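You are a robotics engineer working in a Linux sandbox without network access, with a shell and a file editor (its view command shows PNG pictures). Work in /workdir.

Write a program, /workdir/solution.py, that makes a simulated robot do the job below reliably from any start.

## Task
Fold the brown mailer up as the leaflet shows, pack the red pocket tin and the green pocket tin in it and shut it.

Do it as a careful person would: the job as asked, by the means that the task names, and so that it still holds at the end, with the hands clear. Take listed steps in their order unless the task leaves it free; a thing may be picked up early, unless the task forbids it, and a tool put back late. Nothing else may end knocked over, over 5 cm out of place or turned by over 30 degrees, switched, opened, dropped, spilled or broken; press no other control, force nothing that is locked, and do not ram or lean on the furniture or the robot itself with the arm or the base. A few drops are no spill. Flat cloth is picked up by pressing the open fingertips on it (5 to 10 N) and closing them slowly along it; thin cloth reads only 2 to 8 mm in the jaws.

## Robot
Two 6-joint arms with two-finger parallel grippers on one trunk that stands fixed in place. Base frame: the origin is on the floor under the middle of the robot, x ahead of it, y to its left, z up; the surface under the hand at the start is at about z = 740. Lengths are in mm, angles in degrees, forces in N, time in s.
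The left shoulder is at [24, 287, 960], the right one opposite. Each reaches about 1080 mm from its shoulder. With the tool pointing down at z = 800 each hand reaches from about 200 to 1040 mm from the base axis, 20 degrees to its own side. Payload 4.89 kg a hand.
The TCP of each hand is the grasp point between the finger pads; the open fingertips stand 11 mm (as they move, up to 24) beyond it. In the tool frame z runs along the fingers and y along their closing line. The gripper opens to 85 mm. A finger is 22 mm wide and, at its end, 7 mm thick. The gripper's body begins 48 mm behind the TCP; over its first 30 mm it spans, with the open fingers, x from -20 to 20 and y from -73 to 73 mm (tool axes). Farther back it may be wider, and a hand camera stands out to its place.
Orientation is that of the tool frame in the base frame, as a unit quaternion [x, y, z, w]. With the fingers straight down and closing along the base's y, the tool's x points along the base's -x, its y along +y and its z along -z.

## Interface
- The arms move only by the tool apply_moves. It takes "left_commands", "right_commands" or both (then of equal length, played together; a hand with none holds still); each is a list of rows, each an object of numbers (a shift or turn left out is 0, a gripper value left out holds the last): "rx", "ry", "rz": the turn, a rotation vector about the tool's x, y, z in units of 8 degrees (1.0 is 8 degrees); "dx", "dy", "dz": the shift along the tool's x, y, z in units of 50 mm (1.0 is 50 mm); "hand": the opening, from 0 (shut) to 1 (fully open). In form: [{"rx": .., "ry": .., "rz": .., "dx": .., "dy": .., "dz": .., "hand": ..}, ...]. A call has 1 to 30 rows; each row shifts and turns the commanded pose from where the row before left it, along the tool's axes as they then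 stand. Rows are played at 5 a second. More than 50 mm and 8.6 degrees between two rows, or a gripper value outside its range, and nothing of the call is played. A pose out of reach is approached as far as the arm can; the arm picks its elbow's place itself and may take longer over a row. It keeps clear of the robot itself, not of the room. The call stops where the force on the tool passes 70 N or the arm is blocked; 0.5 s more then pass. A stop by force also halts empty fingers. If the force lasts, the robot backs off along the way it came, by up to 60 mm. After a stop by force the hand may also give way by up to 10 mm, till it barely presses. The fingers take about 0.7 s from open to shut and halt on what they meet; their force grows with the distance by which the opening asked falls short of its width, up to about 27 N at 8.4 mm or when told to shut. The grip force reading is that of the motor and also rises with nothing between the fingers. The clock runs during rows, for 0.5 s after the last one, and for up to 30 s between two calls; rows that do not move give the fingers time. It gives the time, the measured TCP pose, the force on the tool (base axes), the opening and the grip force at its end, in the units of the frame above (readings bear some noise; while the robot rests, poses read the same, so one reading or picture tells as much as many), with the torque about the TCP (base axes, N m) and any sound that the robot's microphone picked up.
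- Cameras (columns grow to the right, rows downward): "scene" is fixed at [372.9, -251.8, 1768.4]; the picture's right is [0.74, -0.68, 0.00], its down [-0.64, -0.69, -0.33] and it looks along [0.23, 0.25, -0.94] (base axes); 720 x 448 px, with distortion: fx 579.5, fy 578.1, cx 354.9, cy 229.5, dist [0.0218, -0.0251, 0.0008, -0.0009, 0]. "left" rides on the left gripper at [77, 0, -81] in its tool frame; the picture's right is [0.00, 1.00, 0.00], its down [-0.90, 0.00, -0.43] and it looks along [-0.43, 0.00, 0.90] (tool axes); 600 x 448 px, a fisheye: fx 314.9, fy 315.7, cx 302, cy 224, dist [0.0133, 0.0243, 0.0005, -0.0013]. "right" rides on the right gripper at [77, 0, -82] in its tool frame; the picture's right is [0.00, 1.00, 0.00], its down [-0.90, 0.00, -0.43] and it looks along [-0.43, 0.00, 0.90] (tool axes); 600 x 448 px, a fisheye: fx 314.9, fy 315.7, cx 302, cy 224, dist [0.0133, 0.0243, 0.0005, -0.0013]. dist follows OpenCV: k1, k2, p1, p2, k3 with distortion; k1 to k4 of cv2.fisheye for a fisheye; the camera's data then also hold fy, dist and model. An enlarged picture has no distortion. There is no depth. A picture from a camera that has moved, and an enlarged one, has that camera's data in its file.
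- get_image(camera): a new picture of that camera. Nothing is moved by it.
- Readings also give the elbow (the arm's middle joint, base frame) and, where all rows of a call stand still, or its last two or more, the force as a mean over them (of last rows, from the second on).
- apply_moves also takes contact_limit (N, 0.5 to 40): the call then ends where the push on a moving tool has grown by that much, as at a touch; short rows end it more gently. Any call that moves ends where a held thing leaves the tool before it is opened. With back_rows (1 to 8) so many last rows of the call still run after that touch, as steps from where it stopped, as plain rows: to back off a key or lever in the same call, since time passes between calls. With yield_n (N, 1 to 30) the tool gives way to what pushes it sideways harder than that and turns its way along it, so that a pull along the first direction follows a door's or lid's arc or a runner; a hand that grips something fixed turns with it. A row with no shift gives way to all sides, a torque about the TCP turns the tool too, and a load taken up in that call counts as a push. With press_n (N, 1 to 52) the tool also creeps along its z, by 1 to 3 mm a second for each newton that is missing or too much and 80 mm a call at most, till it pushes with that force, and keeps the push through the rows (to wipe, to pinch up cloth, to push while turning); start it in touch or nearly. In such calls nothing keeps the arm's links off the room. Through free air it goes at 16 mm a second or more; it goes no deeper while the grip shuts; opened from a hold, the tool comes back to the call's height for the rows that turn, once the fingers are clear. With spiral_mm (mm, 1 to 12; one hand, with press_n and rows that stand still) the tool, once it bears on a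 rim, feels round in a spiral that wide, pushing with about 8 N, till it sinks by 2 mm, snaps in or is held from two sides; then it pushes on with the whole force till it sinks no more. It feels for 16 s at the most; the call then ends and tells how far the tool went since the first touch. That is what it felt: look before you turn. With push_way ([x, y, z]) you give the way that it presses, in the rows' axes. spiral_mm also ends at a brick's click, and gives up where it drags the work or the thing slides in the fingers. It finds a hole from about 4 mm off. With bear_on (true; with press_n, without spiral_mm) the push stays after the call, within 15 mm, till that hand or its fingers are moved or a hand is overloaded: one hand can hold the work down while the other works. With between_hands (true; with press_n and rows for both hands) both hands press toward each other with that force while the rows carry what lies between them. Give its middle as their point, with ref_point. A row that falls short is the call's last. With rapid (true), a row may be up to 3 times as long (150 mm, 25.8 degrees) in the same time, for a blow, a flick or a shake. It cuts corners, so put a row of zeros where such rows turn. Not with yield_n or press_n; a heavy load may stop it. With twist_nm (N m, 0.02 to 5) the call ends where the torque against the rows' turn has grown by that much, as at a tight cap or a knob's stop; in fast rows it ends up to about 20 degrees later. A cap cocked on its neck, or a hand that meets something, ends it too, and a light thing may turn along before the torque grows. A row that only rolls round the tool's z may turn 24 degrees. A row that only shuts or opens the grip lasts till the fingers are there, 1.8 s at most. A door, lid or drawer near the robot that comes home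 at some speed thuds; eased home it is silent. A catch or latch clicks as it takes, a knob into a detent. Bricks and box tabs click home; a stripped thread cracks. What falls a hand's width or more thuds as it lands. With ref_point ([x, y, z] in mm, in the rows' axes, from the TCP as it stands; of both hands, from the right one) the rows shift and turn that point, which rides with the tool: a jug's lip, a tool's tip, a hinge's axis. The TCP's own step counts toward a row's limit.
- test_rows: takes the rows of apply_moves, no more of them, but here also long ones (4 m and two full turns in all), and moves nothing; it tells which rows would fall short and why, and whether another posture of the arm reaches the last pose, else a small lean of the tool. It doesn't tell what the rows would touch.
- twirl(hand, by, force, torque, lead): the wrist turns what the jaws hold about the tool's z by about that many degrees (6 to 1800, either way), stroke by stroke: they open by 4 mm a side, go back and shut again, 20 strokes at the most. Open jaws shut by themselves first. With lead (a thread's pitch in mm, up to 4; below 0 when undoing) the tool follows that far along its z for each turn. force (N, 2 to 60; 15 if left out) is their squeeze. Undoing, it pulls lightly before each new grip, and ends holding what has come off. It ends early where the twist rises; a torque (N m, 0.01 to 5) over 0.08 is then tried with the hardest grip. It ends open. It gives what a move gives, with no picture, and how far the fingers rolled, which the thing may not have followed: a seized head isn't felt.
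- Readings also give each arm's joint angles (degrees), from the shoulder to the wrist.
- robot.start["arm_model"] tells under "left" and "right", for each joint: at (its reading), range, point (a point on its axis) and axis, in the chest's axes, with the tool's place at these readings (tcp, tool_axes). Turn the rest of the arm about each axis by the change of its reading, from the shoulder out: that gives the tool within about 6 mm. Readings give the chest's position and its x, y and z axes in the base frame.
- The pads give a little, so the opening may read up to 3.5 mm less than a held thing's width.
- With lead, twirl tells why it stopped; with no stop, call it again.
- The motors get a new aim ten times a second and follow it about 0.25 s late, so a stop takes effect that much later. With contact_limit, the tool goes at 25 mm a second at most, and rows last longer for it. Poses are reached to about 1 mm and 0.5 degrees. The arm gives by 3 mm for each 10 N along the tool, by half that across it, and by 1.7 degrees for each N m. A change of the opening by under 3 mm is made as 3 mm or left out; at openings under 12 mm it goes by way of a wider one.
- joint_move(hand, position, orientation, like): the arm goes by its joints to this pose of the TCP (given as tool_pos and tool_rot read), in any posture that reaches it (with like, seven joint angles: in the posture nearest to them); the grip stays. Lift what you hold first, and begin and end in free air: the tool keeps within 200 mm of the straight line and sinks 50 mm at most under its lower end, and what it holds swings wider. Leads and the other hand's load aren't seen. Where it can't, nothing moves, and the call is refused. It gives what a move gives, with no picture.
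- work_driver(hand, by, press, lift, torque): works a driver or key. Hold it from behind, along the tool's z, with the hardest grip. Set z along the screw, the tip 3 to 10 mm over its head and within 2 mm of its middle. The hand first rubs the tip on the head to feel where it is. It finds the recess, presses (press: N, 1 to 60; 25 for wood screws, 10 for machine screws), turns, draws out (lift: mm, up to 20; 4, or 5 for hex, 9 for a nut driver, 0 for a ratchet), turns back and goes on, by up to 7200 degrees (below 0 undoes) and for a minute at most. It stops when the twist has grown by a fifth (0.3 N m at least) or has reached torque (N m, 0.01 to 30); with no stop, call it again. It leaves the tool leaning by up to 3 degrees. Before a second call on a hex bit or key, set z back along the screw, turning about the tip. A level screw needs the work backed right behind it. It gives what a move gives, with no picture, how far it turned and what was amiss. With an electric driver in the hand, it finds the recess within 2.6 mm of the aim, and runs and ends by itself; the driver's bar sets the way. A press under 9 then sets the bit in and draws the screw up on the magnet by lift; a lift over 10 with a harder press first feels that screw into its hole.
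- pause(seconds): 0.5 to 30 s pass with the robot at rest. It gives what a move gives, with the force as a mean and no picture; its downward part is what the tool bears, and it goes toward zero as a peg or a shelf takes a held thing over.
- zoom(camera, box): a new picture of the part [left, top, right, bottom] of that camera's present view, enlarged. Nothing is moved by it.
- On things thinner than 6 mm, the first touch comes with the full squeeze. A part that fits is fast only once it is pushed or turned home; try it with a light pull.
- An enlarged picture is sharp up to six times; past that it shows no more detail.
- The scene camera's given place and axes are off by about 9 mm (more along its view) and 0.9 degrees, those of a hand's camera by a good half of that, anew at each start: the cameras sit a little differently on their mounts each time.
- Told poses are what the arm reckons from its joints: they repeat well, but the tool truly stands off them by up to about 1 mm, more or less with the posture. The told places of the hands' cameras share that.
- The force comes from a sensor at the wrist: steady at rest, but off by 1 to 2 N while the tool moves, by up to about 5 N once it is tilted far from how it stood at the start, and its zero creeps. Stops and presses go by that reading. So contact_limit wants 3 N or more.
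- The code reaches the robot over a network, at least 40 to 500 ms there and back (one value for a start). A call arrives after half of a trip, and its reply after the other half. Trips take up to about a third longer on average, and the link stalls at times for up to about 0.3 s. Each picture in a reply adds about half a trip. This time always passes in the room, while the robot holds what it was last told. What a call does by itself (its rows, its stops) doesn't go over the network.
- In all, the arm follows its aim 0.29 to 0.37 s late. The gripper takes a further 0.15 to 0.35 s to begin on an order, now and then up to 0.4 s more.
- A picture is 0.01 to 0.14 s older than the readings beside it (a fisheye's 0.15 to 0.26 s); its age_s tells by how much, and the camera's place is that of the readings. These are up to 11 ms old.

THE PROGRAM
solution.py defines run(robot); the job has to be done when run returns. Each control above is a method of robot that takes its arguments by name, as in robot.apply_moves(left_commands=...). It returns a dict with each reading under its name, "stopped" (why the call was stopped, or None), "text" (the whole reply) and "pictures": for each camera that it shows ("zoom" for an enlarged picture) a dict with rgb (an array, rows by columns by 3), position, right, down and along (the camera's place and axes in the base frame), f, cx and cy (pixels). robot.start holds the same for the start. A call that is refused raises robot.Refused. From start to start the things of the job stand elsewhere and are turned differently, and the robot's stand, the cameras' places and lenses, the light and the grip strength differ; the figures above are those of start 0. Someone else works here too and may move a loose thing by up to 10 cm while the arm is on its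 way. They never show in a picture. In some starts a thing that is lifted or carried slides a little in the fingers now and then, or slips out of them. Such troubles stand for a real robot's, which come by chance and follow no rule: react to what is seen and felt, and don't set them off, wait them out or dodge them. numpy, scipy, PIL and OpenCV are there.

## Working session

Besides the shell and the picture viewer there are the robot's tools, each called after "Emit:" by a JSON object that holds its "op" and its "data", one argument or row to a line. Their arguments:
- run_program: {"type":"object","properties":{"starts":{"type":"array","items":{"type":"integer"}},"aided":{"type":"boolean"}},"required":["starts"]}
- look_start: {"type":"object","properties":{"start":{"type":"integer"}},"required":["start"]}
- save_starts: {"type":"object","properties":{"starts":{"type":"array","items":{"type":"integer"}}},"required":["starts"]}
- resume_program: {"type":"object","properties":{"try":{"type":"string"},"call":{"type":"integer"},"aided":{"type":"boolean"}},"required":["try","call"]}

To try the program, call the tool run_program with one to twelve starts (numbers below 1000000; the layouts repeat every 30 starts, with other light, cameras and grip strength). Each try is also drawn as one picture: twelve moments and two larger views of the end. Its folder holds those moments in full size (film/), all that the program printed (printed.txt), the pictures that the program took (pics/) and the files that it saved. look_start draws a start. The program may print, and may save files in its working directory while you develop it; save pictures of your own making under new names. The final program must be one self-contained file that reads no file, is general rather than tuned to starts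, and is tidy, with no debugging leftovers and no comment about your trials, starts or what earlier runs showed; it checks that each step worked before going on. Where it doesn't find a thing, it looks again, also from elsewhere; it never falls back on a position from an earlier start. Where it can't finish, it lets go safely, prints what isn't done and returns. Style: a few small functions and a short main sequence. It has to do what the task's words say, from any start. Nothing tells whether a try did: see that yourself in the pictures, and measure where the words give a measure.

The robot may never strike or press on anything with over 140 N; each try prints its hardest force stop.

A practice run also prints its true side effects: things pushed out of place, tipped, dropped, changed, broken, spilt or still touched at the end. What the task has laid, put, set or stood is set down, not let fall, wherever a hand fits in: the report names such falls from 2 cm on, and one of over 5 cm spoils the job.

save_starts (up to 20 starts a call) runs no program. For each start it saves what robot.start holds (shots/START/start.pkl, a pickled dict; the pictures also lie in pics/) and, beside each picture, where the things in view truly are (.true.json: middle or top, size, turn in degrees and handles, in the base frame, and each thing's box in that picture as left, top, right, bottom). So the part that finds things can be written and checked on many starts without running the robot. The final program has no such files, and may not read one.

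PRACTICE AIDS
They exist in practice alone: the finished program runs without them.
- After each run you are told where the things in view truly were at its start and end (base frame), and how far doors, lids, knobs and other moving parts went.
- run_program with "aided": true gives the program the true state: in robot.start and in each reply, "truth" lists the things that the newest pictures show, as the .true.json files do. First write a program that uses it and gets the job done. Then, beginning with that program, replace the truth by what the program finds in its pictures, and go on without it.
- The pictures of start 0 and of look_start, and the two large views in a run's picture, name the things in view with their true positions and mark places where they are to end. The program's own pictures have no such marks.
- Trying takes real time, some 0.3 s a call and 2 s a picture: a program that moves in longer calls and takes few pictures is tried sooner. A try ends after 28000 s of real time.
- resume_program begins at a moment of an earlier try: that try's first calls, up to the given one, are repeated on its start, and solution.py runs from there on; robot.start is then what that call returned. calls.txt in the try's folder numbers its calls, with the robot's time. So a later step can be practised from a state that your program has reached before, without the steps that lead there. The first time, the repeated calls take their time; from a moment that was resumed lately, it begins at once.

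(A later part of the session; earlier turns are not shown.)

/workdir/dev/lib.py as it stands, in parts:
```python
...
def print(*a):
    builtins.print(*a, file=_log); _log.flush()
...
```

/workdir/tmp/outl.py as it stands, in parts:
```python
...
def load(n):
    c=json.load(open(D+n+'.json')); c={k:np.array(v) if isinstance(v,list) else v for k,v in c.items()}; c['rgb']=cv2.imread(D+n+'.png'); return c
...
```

View /workdir/tmp/m.png

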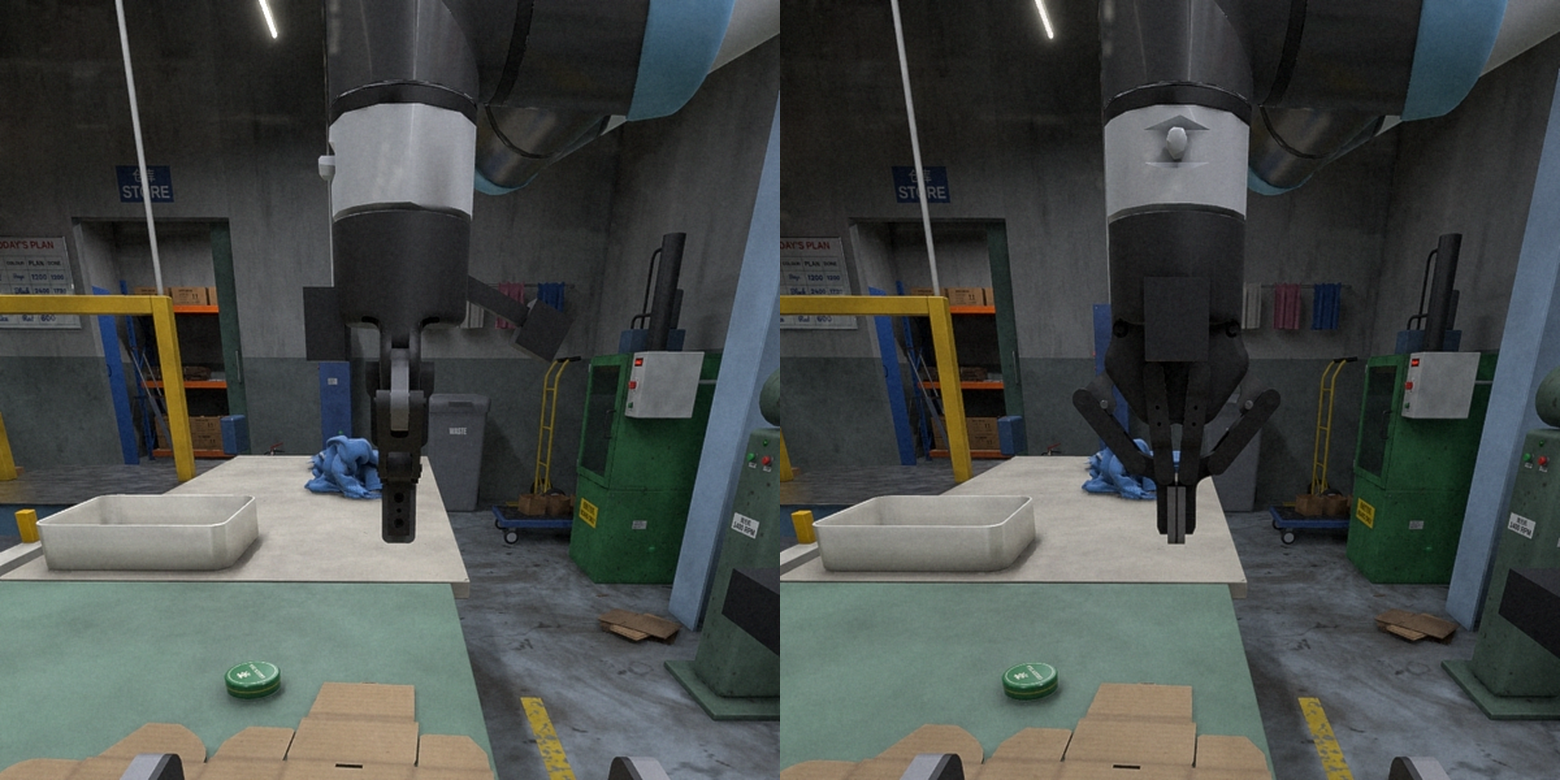

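```bash
cd /workdir; ls; cat dev/lib.py; cat dev/b.sh; cat dev/mont.py
```

```text
__pycache__
dev
pics
runs
shots
solution.py
start0
tmp
import numpy as np, cv2
from scipy.spatial.transform import Rotation as Rot
np.set_printoptions(precision=1, suppress=True, linewidth=200)
A = lambda *x: np.array(x, float)
def unit(v):
    v = np.asarray(v, float); return v / np.linalg.norm(v)
def rot(axis, deg):
    return Rot.from_rotvec(unit(axis) * np.radians(deg)).as_matrix()
def frame(z, x):
    z = unit(z); x = unit(np.asarray(x, float) - z * np.dot(x, z)); return np.column_stack([x, np.cross(z, x), z])
R0 = frame([0, 0, -1], [-1, 0, 0])
class Rig:
    def __init__(s, robot):
        s.robot = robot; s.last = robot.start; s.truth = {}; s.note(robot.start); s.sync()
    def note(s, r):
        for t in r.get('truth') or []:
            s.truth[t['name'].replace('brown mailer ', '')] = dict(t, at=r.get('time_s'))
        if 'left_tool_pos' in r: s.last = r
        return r
    def pose(s, h):
        return A(*s.last[h + '_tool_pos']), Rot.from_quat(s.last[h + '_tool_rot']).as_matrix()
    def sync(s):
        s.cmd = {h: s.pose(h) for h in ('left', 'right')}
    def force(s, h): return A(*s.last[h + '_contact_force'])
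    def play(s, paths, **kw):
        n = max(len(p) for p in paths.values())
        for k in range(0, n, 30):
            args = {}
            for h, path in paths.items():
                p, R = s.cmd[h]; rows = []
                for i in range(k, min(n, k + 30)):
                    q, Q, g = path[min(i, len(path) - 1)]
                    d = R.T @ (q - p) / 50; r = np.degrees(Rot.from_matrix(R.T @ Q).as_rotvec()) / 8
                    row = dict(zip(('dx', 'dy', 'dz', 'rx', 'ry', 'rz'), map(float, [*d, *r])))
                    if g is not None: row['hand'] = float(np.clip(g / 85, 0, 1))
                    rows.append(row); p, R = q, Q
                args[h + '_commands'] = rows; s.cmd[h] = (p, R)
            r = s.note(s.robot.apply_moves(**args, **kw))
            if r['stopped']:
                print('STOP', r['stopped'][:90])
                s.sync()
                break
        return r
    def line(s, h, ways, step=40, turn=7.5):
        p, R = s.cmd[h]; out = []
        for w in ways:
            q, Q, g = (list(w) + [None, None])[:3]
            q = p if q is None else np.asarray(q, float); Q = R if Q is None else Q
            rv = Rot.from_matrix(R.T @ Q).as_rotvec()
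            n = int(max(1, np.ceil(np.linalg.norm(q - p) / step), np.ceil(np.degrees(np.linalg.norm(rv)) / turn)))
            out += [(p + (q - p) * i / n, R @ Rot.from_rotvec(rv * i / n).as_matrix(), g) for i in range(1, n + 1)]
            p, R = q, Q
        return out
    def go(s, left=None, right=None, step=40, turn=7.5, **kw):
        return s.play({h: s.line(h, w, step, turn) for h, w in (('left', left), ('right', right)) if w}, **kw)
    def show(s, h, tag=''):
        p, R = s.pose(h)
        print(tag, h, 'pos', p, 'err', p - s.cmd[h][0], 'ang %.1f' % np.degrees(Rot.from_matrix(R.T @ s.cmd[h][1]).magnitude()), 'F', s.force(h), 'w', s.last[h + '_grip_width'])
    def angles(s, *names):
        t = max(v['at'] or 0 for v in s.truth.values())
        print('   ', {n: v['now'] for n, v in s.truth.items() if 'now' in v and (v['at'] or 0) >= t - 0.01 and (n in names or abs(v['now']) > 1)}, s.truth['brown mailer']['centre'], s.truth['brown mailer']['yaw'], s.truth['brown mailer']['tilt'])
    def box(s):
        t = s.truth['brown mailer']; B = rot([0, 0, 1], t['yaw']); c = A(t['centre'][0], t['centre'][1], 740)
        return c, B
import builtins
_log = open('log.txt', 'w')
def print(*a):
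    builtins.print(*a, file=_log); _log.flush()
TIP = 24.2
def tip(p, R, off=(0,0,0)): return p - R @ (A(*off) + A(0,0,TIP))
#!/bin/bash
cd /workdir; cat dev/lib.py - > solution.py; python3 -m py_compile solution.py
import sys,glob
from PIL import Image
def mont(files,cols,out,scale=1):
    ims=[Image.open(f).convert('RGB') for f in files]
    w=int(max(i.width for i in ims)*scale);h=int(max(i.height for i in ims)*scale)
    W=Image.new('RGB',(w*cols,h*((len(ims)+cols-1)//cols)))
    for k,i in enumerate(ims): W.paste(i.resize((int(i.width*scale),int(i.height*scale)),Image.LANCZOS),(w*(k%cols),h*(k//cols)))
    W.save(out)
if __name__=='__main__':
    mont(sys.argv[3:],int(sys.argv[1]),'/workdir/tmp/m.png',float(sys.argv[2]))
```

View /workdir/start0/pics/000_scene.png

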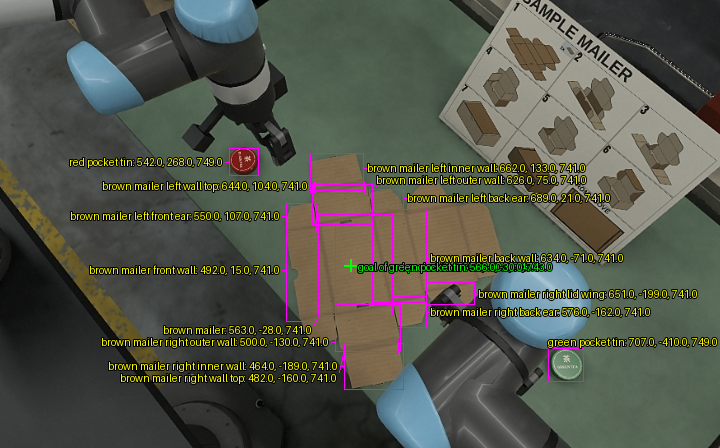

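```bash
cd /workdir; ls shots/0 shots/0/pics; python3 dev/mont.py 5 0.55 $(for i in $(seq 0 29); do ls shots/$i/pics/*scene.png; done); cat tmp/geo.py | head -50; python3 -c "
import json;print(json.dumps(json.load(open('shots/0/pics/000_scene.true.json')))[:1500])"
```

```text
shots/0:
pics
start.pkl

shots/0/pics:
000_left.json
000_left.png
000_left.true.json
000_right.json
000_right.png
000_right.true.json
000_scene.json
000_scene.png
000_scene.true.json
import json,numpy as np,collections
A=collections.defaultdict(list)
for s in range(30):
    T={}
    for c in ['scene','left','right']:
        for t in json.load(open(f'shots/{s}/pics/000_{c}.true.json'))['things']: T[t['name']]=t
    m=T['brown mailer']; c=np.array(m['centre']); a=np.radians(m['yaw'])
    # refine yaw
    R=np.array([[np.cos(a),np.sin(a),0],[-np.sin(a),np.cos(a),0],[0,0,1]])
    for n,t in T.items():
        if 'brown mailer ' in n:
            for k in ['centre','pivot','top']:
                if k in t: A[n,k].append(R@(np.array(t[k])-c))
            if 'handles' in t: A[n,'h'].append(R@(np.array(t['handles'][0])-c))
            if 'axis' in t: A[n,'ax'].append(R@(np.array(t['axis'])))
for k in sorted(A): print(k[0][13:],k[1],len(A[k]),np.round(np.mean(A[k],0),1))
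{"time_s": 0.0, "things": [{"name": "brown mailer", "centre": [563.0, -28.0, 741.0], "size": [176.0, 103.0, 3.0], "yaw": -121.0, "tilt": 0, "foot_top_z": [740.0, 743.0], "box": [318, 214, 392, 315]}, {"name": "red pocket tin", "centre": [542.0, 268.0, 749.0], "size": [54.0, 54.0, 18.0], "yaw": -123.0, "tilt": 0, "foot_top_z": [740.0, 758.0], "box": [229, 148, 258, 175]}, {"name": "brown mailer inside", "top": [566.0, -30.0, 743.0], "size": [132.0, 76.0], "yaw": -121.0}, {"name": "green pocket tin", "centre": [707.0, -410.0, 749.0], "size": [54.0, 54.0, 18.0], "yaw": -42.0, "tilt": 0, "foot_top_z": [740.0, 758.0], "box": [548, 348, 583, 381]}, {"name": "brown mailer left front ear", "centre": [550.0, 107.0, 741.0], "handles": [[562.0, 119.0, 741.0]], "moves": "turns", "axis": [0.85, -0.52, 0.0], "pivot": [536.0, 88.0, 741.0], "now": -0.0, "shut_open": [90.0, 0.0], "box": [286, 203, 316, 231]}, {"name": "brown mailer left wall top", "centre": [644.0, 104.0, 741.0], "moves": "turns", "axis": [0.85, -0.52, 0.0], "pivot": [642.0, 101.0, 741.0], "now": -0.0, "shut_open": [90.0, 0.0], "box": [314, 181, 364, 193]}, {"name": "brown mailer left outer wall", "centre": [626.0, 75.0, 741.0], "moves": "turns", "axis": [0.85, -0.52, 0.0], "pivot": [609.0, 48.0, 741.0], "now": -0.0, "shut_open": [90.0, 0.0], "box": [312, 184, 372, 224]}, {"name": "brown mailer left inner wall", "centre": [662.0, 133.0, 741.0], "handles": [[674.0, 153.0, 741.0]], "moves": "turns", "axis": [0.85, -0.52, 0.0], 
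```

View /workdir/tmp/m.png

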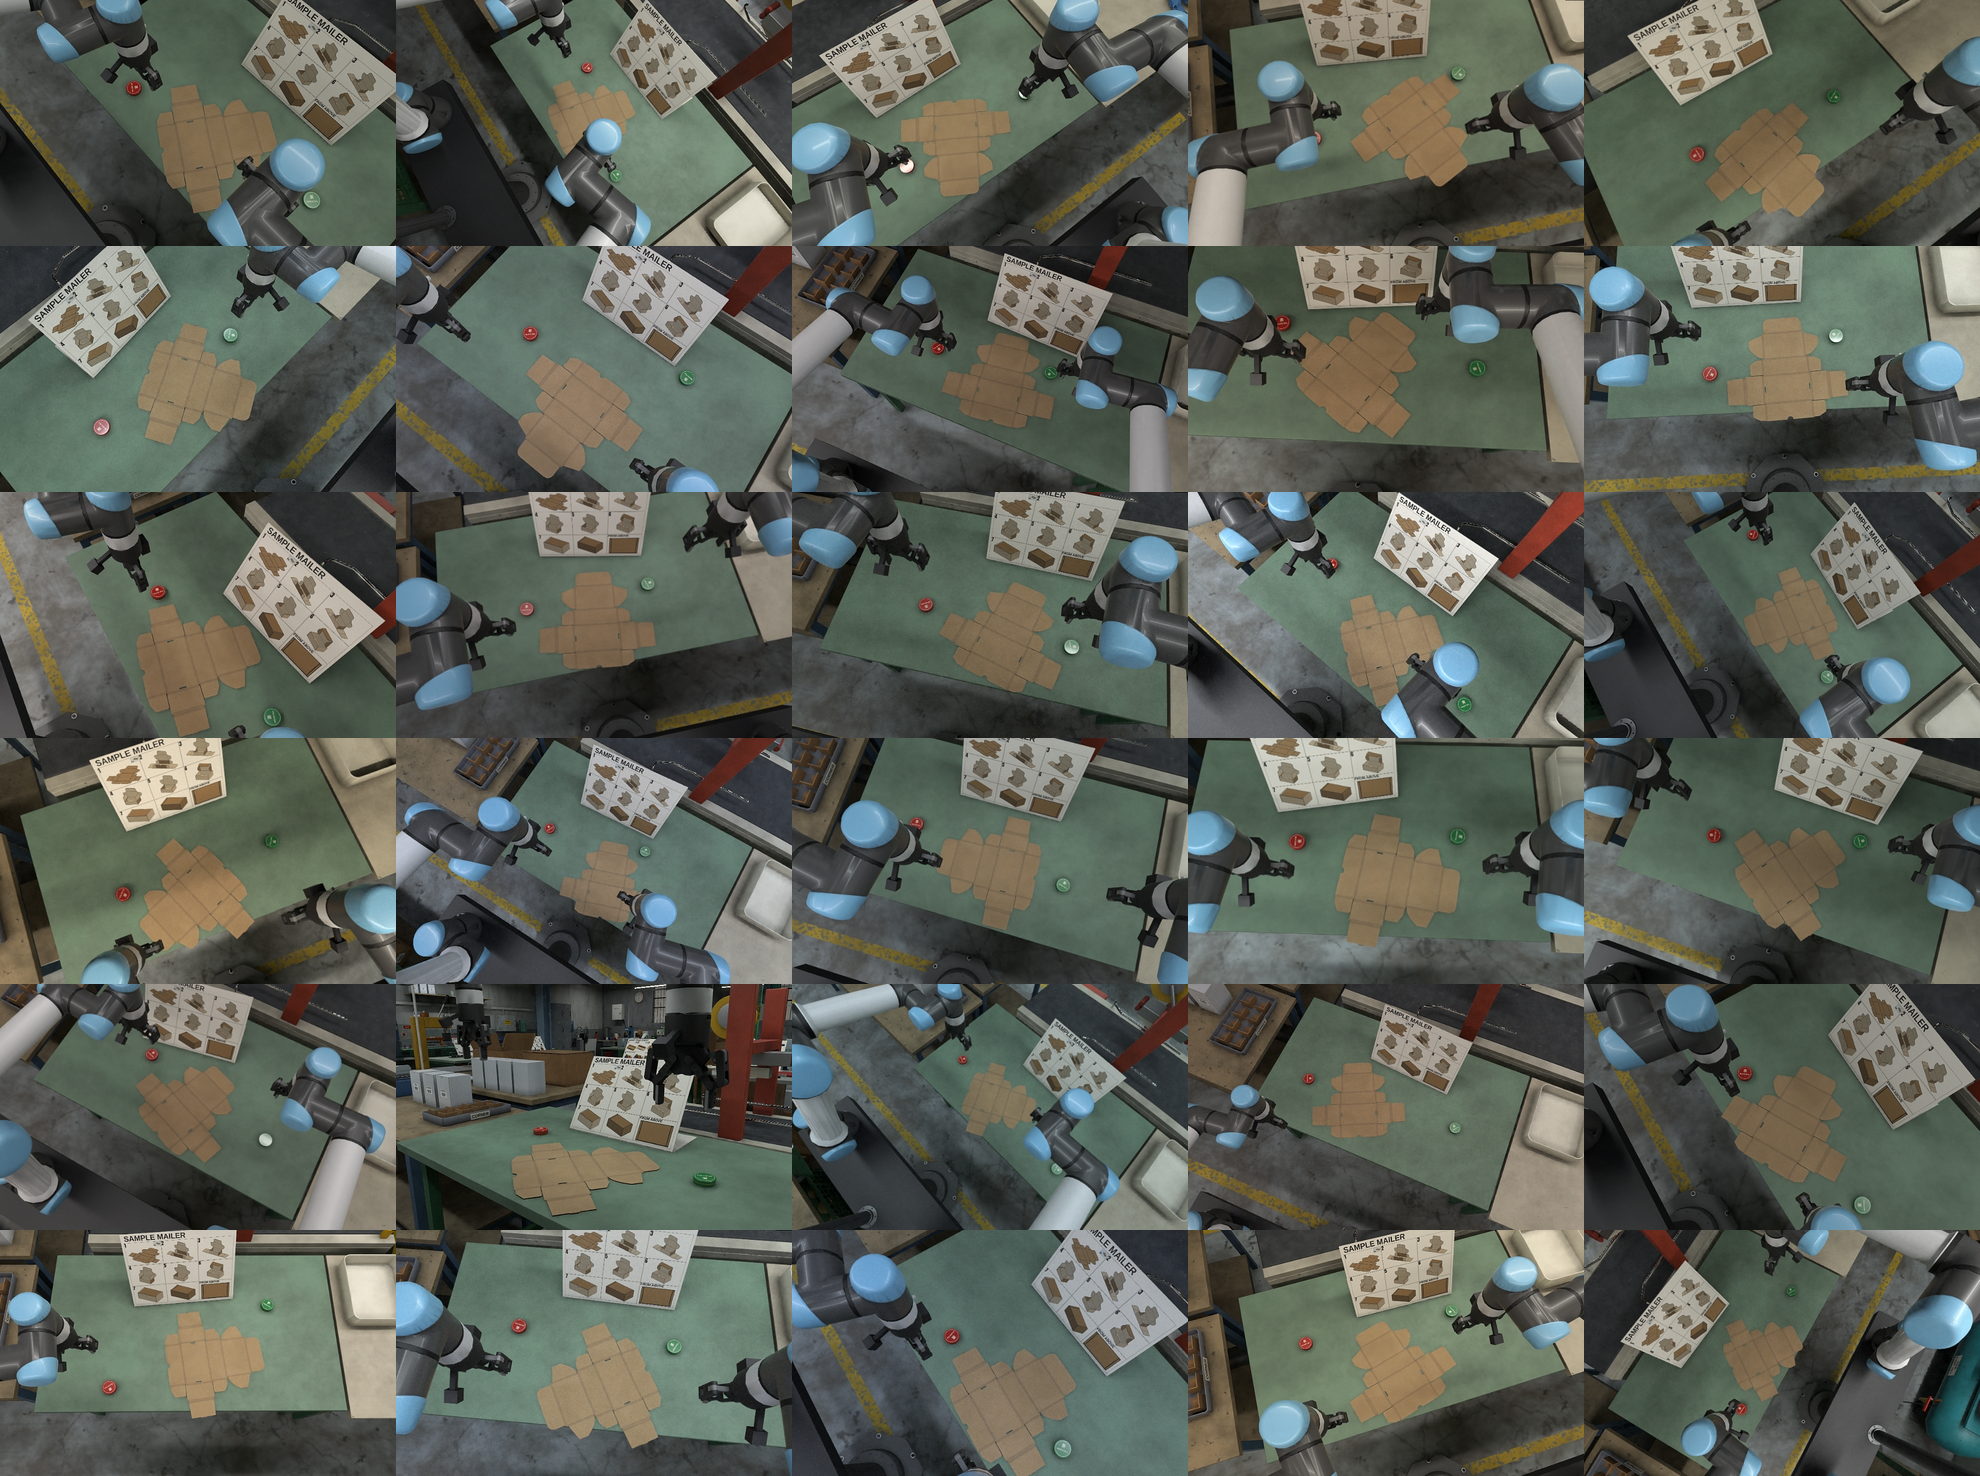

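```bash
cd /workdir
cat > dev/geom.py <<'E'
"""clearance checker + painter (box frame: u,v,w with w=0 at card mid-plane)"""
import numpy as np, cv2
from scipy.spatial import cKDTree
def _box(c, h, ang=0, step=3.0):
    g = [np.linspace(-a, a, max(2, int(2 * a / step) + 1)) for a in h]
    P = np.stack(np.meshgrid(*g, indexing='ij'), -1).reshape(-1, 3)
    P = P[(np.abs(np.abs(P) - h) < 1e-6).any(1)]
    ca, sa = np.cos(ang), np.sin(ang)
    return P @ np.array([[1, 0, 0], [0, ca, sa], [0, -sa, ca]]) + c
def _link(a, b, hx, hw, step=3.0):
    a, b = np.array(a), np.array(b); d = b - a
    return _box(np.array([0, *(a + b) / 2]), np.array([hx, np.linalg.norm(d) / 2 + hw * .6, hw]), np.arctan2(d[1], d[0]), step)
_cache = {}
def gripper(w):
    w = round(float(w), 1)
    if w in _cache: return _cache[w]
    J = np.array([7.5 + w / 2, -77.5 + np.sqrt(57.5 ** 2 - (w / 2 - 5.7) ** 2)]); tz = J[1] + 44.5
    K = J + [18, -6.5]; D = np.array([30.6, -83.5]); d = np.linalg.norm(K - D); e = (K - D) / d
    a = (31.7 ** 2 - 47.7 ** 2 + d * d) / (2 * d); hh = np.sqrt(max(0, 31.7 ** 2 - a * a))
    E = D + a * e + hh * np.array([e[1], -e[0]])
    A = np.array
    pad = np.vstack([_box(A([0, w / 2 + 2.2, tz - 18.75]), A([11, 2.2, 18.75]), 0, 1.5), _box(A([0, w / 2 + 3.5, tz - 20.5]), A([11, 3.5, 17]), 0, 2)])
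    fol = np.vstack([_box(A([0, w / 2 + 6, (tz - 6.3 + J[1] - 6) / 2]), A([7.5, 6, (tz - 6.3 - J[1] + 6) / 2]), 0, 2), _link(J, K, 7.5, 6)])
    lk = np.vstack([_link(K, E, 13.5, 6), _link(D, E, 13.5, 7), _link([13.2, -77.5], J, 19.5, 6)])
    m = A([1, -1, 1]); parts = {'padP': pad, 'padN': pad * m, 'fol': np.vstack([fol, fol * m]), 'link': np.vstack([lk, lk * m])}
    th = np.linspace(0, 2 * np.pi, 48, endpoint=False)
    cyl = lambda r, z0, z1: np.vstack([np.c_[r * np.cos(th), r * np.sin(th), 0 * th + z] for z in np.arange(z0, z1 + 1, 5)])
    parts['body'] = np.vstack([_box(A([0, 0, -86]), A([28, 40, 14]), 0, 4), cyl(42, -200, -100), cyl(58, -320, -205)])
    parts['cam'] = np.vstack([_box(A([85, 0, -95]), A([20, 18, 20]), 0, 4), _box(A([55, 0, -115]), A([22, 8, 12]), 0, 4)])
    parts['blk'] = _box(A([-42, 0, -102]), A([12, 16, 23]), 0, 4)
    _cache[w] = parts; return parts
def poly_dist(P, poly):
    a = poly; b = np.roll(poly, -1, 0); d = b - a
    t = np.clip(((P[:, None] - a) * d).sum(2) / (d * d).sum(1), 0, 1)
    dist = np.linalg.norm(P[:, None] - a - t[..., None] * d, axis=2).min(1)
    c = ((a[:, 1] > P[:, None, 1]) != (b[:, 1] > P[:, None, 1])) & (P[:, None, 0] < d[:, 0] * (P[:, None, 1] - a[:, 1]) / (d[:, 1] + 1e-12) + a[:, 0])
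    return np.where(c.sum(1) % 2 == 1, 0, dist)
def clear(pose, panels, near=10, skip=()):
    """pose=(p,R,w) in box frame; panels: name->(R,t,poly). returns {(part,panel):dist}"""
    p, R, w = pose; out = {}
    for pn, P in gripper(w).items():
        W = P @ R.T + p
        if W[:, 2].min() + 1.4 < near: out[pn, 'table'] = W[:, 2].min() + 1.4
        for n, (Q, t, poly) in panels.items():
            L = (W - t) @ Q; k = (np.abs(L[:, 2]) < near + 1.4) & (L[:, :2] > poly.min(0) - near).all(1) & (L[:, :2] < poly.max(0) + near).all(1)
            if k.any():
                L = L[k]; e = poly_dist(L[:, :2], poly); z = np.abs(L[:, 2]) - 1.4
                dd = np.where(e > 0, np.hypot(e, np.maximum(z, 0)), z).min()
                if dd < near: out[pn, n] = dd
    return {k: v for k, v in out.items() if k[1] not in skip}
def between(a, b):
    W = [np.vstack(list(gripper(w).values())) @ R.T + p for p, R, w in (a, b)]
    return cKDTree(W[0]).query(W[1][::2])[0].min()
def fmt(c): return ' '.join('%s/%s:%.1f' % (*k, v) for k, v in sorted(c.items(), key=lambda x: x[1]))
def draw(poses, panels, az=200, el=30, size=420, scale=0.9, centre=(0, 30, 70)):
    az, el = np.radians([az, el]); f = -np.array([np.sin(az) * np.cos(el), np.cos(az) * np.cos(el), np.sin(el)])
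    r = np.cross(f, [0, 0, 1.0]); r /= np.linalg.norm(r); dn = np.cross(f, r); V = np.array([r, dn, f])
    pts, col = [], []
    for n, (Q, t, poly) in panels.items():
        g = np.stack(np.meshgrid(*[np.arange(poly[:, i].min(), poly[:, i].max(), .8) for i in (0, 1)]), -1).reshape(-1, 2)
        g = g[poly_dist(g, poly) == 0]; sh = .55 + .45 * abs(Q[:, 2] @ np.array([.3, -.5, .8]))
        pts.append(np.c_[g, 0 * g[:, 0]] @ Q.T + t); col.append(np.tile(np.array([110, 160, 210]) * sh, (len(g), 1)))
        e = np.vstack([np.linspace(a, b, int(np.linalg.norm(a - b) * 2) + 2) for a, b in zip(poly, np.roll(poly, -1, 0))])
        pts.append(np.c_[e, 0 * e[:, 0]] @ Q.T + t - f * 2); col.append(np.tile([20, 40, 60], (len(e), 1)))
    for i, (p, R, w) in enumerate(poses):
        for pn, P in gripper(w).items():
            pts.append(P @ R.T + p); col.append(np.tile([(200, 60, 0), (0, 0, 200)][i % 2] if pn[:3] != 'cam' else (0, 140, 0), (len(P), 1)))
    P = (np.vstack(pts) - centre) @ V.T; C = np.vstack(col); o = np.argsort(-P[:, 2])
    xy = (P[o, :2] * scale + size / 2).astype(int); k = ((xy >= 0) & (xy < size)).all(1)
    im = np.full((size, size, 3), 245, np.uint8); im[xy[k, 1], xy[k, 0]] = C[o][k]
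    return im
E
python3 - <<'E'
import pickle
s=pickle.load(open('/workdir/shots/0/start.pkl','rb'))
print(s.keys())
import json
print(json.dumps(s['arm_model'])[:2500])
print({k:(v if k!='rgb' else v.shape) for k,v in s['pictures']['left'].items()})
E
cat runs/014_start27/calls.txt | head
```

```text
dict_keys(['stopped', 'text', 'time_s', 'left_tool_pos', 'left_tool_rot', 'left_contact_force', 'left_moment', 'left_grip_width', 'left_grip_force', 'left_joint angles', 'left_elbow', 'right_tool_pos', 'right_tool_rot', 'right_contact_force', 'right_moment', 'right_grip_width', 'right_grip_force', 'right_joint angles', 'right_elbow', 'chest position', 'chest axes', 'pictures', 'arm_model'])
{"left": {"at": [15.35, 8.58, 0.0, 100.1, 108.7, 90.0, 15.34], "range": [[-170.0, 170.0], [-95.0, 112.0], [0.0, 0.0], [2.0, 164.0], [-66.0, 273.0], [-170.0, 170.0], [-175.0, 175.0]], "point": [[60.0, 420.0, 0.0], [23.5, 286.9, 0.0], [23.5, 286.9, 0.0], [119.3, 396.5, 420.2], [477.4, 298.2, 294.7], [443.8, 175.7, 294.7], [540.3, 149.2, 194.7]], "axis": [[0.0, 0.0, -1.0], [0.2647, 0.9643, 0.0], [0.0, 0.0, 0.0], [0.2647, 0.9643, 0.0], [-0.2647, -0.9643, 0.0], [0.9643, -0.2647, 0.0003], [-0.0003, 0.0001, 1.0]], "slides": [false, false, false, false, false, false, false], "tcp": [540.3, 149.2, 52.7], "tool_axes": [[-1.0, 0.0001, -0.0003], [0.0001, 1.0, -0.0001], [0.0003, -0.0001, -1.0]]}, "right": {"at": [1.51, 1.78, 0.0, 104.01, 105.75, 90.02, 1.47], "range": [[-170.0, 170.0], [-95.0, 112.0], [0.0, 0.0], [2.0, 164.0], [-66.0, 273.0], [-170.0, 170.0], [-175.0, 175.0]], "point": [[60.0, -420.0, 0.0], [56.4, -282.0, 0.0], [56.4, -282.0, 0.0], [73.0, -412.7, 424.8], [450.1, -402.7, 318.1], [446.8, -275.8, 318.1], [546.7, -273.2, 218.0]], "axis": [[0.0, 0.0, 1.0], [-0.0264, 0.9997, 0.0], [0.0, 0.0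, 0.0], [-0.0264, 0.9997, 0.0], [0.0264, -0.9997, 0.0], [-0.9997, -0.0264, 0.0008], [-0.0007, -0.0004, -1.0]], "slides": [false, false, false, false, false, false, false], "tcp": [546.5, -273.2, 76.0], "tool_axes": [[-1.0, -0.0007, 0.0007], [-0.0007, 1.0, -0.0004], [-0.0007, -0.0004, -1.0]]}}
{'position': array([ 462.9,  148.6, 1094.4]), 'right': array([ 1.e-03,  1.e+00, -6.e-04]), 'down': array([ 9.019e-01, -6.000e-04,  4.320e-01]), 'along': array([ 0.432 , -0.001 , -0.9019]), 'f': 314.9, 'cx': 302.0, 'cy': 224.0, 'fy': 315.7, 'dist': array([ 0.0133,  0.0243,  0.0005, -0.0013]), 'model': 'fisheye', 'age_s': 0.185, 'rgb': (448, 600, 3)}
1 3.8 s apply_moves
2 5.7 s apply_moves
3 6.0 s zoom
4 9.3 s apply_moves
5 9.6 s zoom
6 13.8 s apply_moves
7 16.2 s apply_moves
8 17.9 s apply_moves
9 20.9 s apply_moves
10 22.0 s apply_moves
```

```bash
cd /workdir; python3 - <<'E'
import json,numpy as np
for s in (0,9,11):
  for c in ('scene','left','right'):
    T=json.load(open(f'shots/{s}/pics/000_{c}.true.json'))['things']
    print(s,c,[t['name'].replace('brown mailer ','').replace('left','L').replace('right','R') for t in T])
L=[]
for s in range(30):
    T={}
    for c in ['scene','left','right']:
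        for t in json.load(open(f'shots/{s}/pics/000_{c}.true.json'))['things']: T[t['name']]=t
    m=T['brown mailer']; 
    print(s,m['centre'][:2],m['yaw'],'red',T.get('red pocket tin',{}).get('centre',[0,0])[:2],'green',T.get('green pocket tin',{}).get('centre',[0,0])[:2],[ (t['centre'][:2],t['yaw']) for n,t in T.items() if 'leaf' in n])
E
ls tmp; cat tmp/top.py | head -40
```

```text
0 scene ['brown mailer', 'red pocket tin', 'inside', 'green pocket tin', 'L front ear', 'L wall top', 'L outer wall', 'L inner wall', 'front wall', 'R back ear', 'R inner wall', 'R lid wing', 'R wall top', 'R outer wall', 'L back ear', 'back wall']
0 left ['brown mailer', 'red pocket tin', 'inside', 'green pocket tin', 'L front ear', 'L wall top', 'L outer wall', 'L inner wall', 'front wall', 'R back ear', 'R inner wall', 'R lid wing', 'R wall top', 'R outer wall', 'L back ear', 'back wall']
0 right ['brown mailer', 'red pocket tin', 'inside', 'green pocket tin', 'L front ear', 'L wall top', 'L outer wall', 'L inner wall', 'front wall', 'R back ear', 'R inner wall', 'R lid wing', 'R wall top', 'R outer wall', 'L back ear', 'back wall']
9 scene ['brown mailer', 'red pocket tin', 'inside', 'green pocket tin', 'R inner wall', 'R wall top', 'R outer wall', 'R front ear', 'L inner wall', 'L wall top', 'L back ear', 'R back ear', 'L lid wing', 'L outer wall', 'front wall', 'R lid wing']
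9 left ['brown mailer', 'red pocket tin', 'inside', 'green pocket tin', 'R inner wall', 'R wall top', 'R outer wall', 'R front ear', 'L inner wall', 'L wall top', 'L back ear', 'R back ear', 'L lid wing', 'L outer wall', 'front wall', 'R lid wing']
9 right ['brown mailer', 'red pocket tin', 'inside', 'green pocket tin', 'R inner wall', 'R wall top', 'R outer wall', 'R front ear', 'L inner wall', 'L wall top', 'L back ear', 'R back ear', 'L lid wing', 'L outer wall', 'front wall', 'R lid wing']
11 scene ['brown mailer', 'red pocket tin', 'inside', 'green pocket tin', 'L inner wall', 'L wall top', 'L outer wall', 'L front ear', 'L back ear', 'R lid wing', 'R inner wall', 'R back ear', 'R wall top', 'L lid wing', 'R outer wall', 'front wall']
11 left ['brown mailer', 'red pocket tin', 'inside', 'green pocket tin', 'L inner wall', 'L wall top', 'L outer wall', 'L front ear', 'L back ear', 'R lid wing', 'R inner wall', 'R back ear', 'R wall top', 'L lid wing', 'R outer wall', 'front wall']
11 right ['brown mailer', 'red pocket tin', 'inside', 'green pocket tin', 'L inner wall', 'L wall top', 'L outer wall', 'L front ear', 'L back ear', 'R lid wing', 'R inner wall', 'R back ear', 'R wall top', 'L lid wing', 'R outer wall', 'front wall']
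0 [563.0, -28.0] -121.0 red [542.0, 268.0] green [707.0, -410.0] []
1 [568.0, 43.0] -101.0 red [762.0, 253.0] green [574.0, -253.0] []
2 [725.0, -104.0] 61.0 red [692.0, 136.0] green [680.0, -421.0] []
3 [686.0, 27.0] 116.0 red [665.0, 370.0] green [809.0, -196.0] []
4 [749.0, 41.0] 101.0 red [852.0, 238.0] green [766.0, -309.0] []
5 [747.0, -26.0] 119.0 red [805.0, 266.0] green [733.0, -279.0] []
6 [704.0, 28.0] 89.0 red [789.0, 329.0] green [983.0, -216.0] []
7 [584.0, 15.0] -82.0 red [674.0, 319.0] green [747.0, -148.0] []
8 [554.0, 1.0] -127.0 red [744.0, 230.0] green [615.0, -408.0] []
9 [554.0, -14.0] -87.0 red [617.0, 267.0] green [742.0, -205.0] []
10 [623.0, -65.0] -105.0 red [699.0, 201.0] green [781.0, -359.0] []
11 [531.0, 48.0] -98.0 red [692.0, 295.0] green [702.0, -192.0] []
12 [553.0, -131.0] -104.0 red [658.0, 168.0] green [614.0, -376.0] []
13 [537.0, -117.0] -126.0 red [698.0, 253.0] green [581.0, -511.0] []
14 [748.0, 12.0] 77.0 red [766.0, 469.0] green [652.0, -271.0] []
15 [697.0, 13.0] 23.0 red [777.0, 303.0] green [768.0, -293.0] []
16 [523.0, -44.0] -71.0 red [668.0, 372.0] green [814.0, -105.0] []
17 [700.0, -68.0] 2.0 red [781.0, 328.0] green [704.0, -285.0] []
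18 [709.0, -62.0] 171.0 red [818.0, 203.0] green [853.0, -332.0] []
19 [550.0, 48.0] -127.0 red [643.0, 329.0] green [797.0, -195.0] [([987.0, -34.0], -91.0)]
20 [518.0, 72.0] -110.0 red [706.0, 302.0] green [598.0, -289.0] [([899.0, 195.0], -79.0)]
21 [691.0, 45.0] -125.0 red [887.0, 328.0] green [864.0, -286.0] []
22 [694.0, 51.0] -153.0 red [756.0, 318.0] green [665.0, -464.0] []
23 [754.0, 91.0] -64.0 red [821.0, 391.0] green [865.0, -353.0] []
24 [600.0, 51.0] -64.0 red [615.0, 317.0] green [684.0, -269.0] []
25 [716.0, 23.0] -172.0 red [612.0, 357.0] green [963.0, -282.0] []
26 [737.0, -63.0] 27.0 red [907.0, 304.0] green [876.0, -253.0] []
27 [645.0, -117.0] -94.0 red [658.0, 174.0] green [745.0, -329.0] []
28 [605.0, 73.0] -76.0 red [875.0, 404.0] green [836.0, -212.0] []
29 [613.0, -26.0] 146.0 red [527.0, 215.0] green [608.0, -448.0] []
flat.png
geo.py
m.png
m0.png
m1.png
outl.py
stats.py
top.py
import pickle,numpy as np,cv2
def proj(cam,P):
    d=P-cam['position']; X=np.stack([d@cam['right'],d@cam['down'],d@cam['along']],-1)
    x,y=X[...,0]/X[...,2],X[...,1]/X[...,2]; r2=x*x+y*y; k=cam['dist']
    f=1+k[0]*r2+k[1]*r2*r2
    return cam['cx']+cam['f']*x*f, cam['cy']+cam['fy']*y*f
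ims=[]
for s in range(30):
    cam=pickle.load(open(f'shots/{s}/start.pkl','rb'))['pictures']['scene']
    x,y=np.meshgrid(np.arange(1200,350,-4.),np.arange(650,-650,-4.),indexing='ij')
    u,v=proj(cam,np.stack([x,y,x*0+740],-1))
    im=cv2.remap(cam['rgb'],u.astype('f4'),v.astype('f4'),cv2.INTER_LINEAR)
    for X in range(400,1200,100): cv2.line(im,(0,(1200-X)//4),(12,(1200-X)//4),(255,255,0)); cv2.line(im,(158,(1200-X)//4),(166,(1200-X)//4),(255,255,0) if X!=500 else (255,0,0))
    for Y in (420,-420): cv2.circle(im,((650-Y)//4,(1200-60)//4),230,(0,255,255))
    cv2.putText(im,str(s),(15,20),0,.6,(255,255,255),2)
    ims.append(im)
cv2.imwrite('tmp/m.png',np.vstack([np.hstack(ims[i*6:i*6+6]) for i in range(5)])[...,::-1])
```

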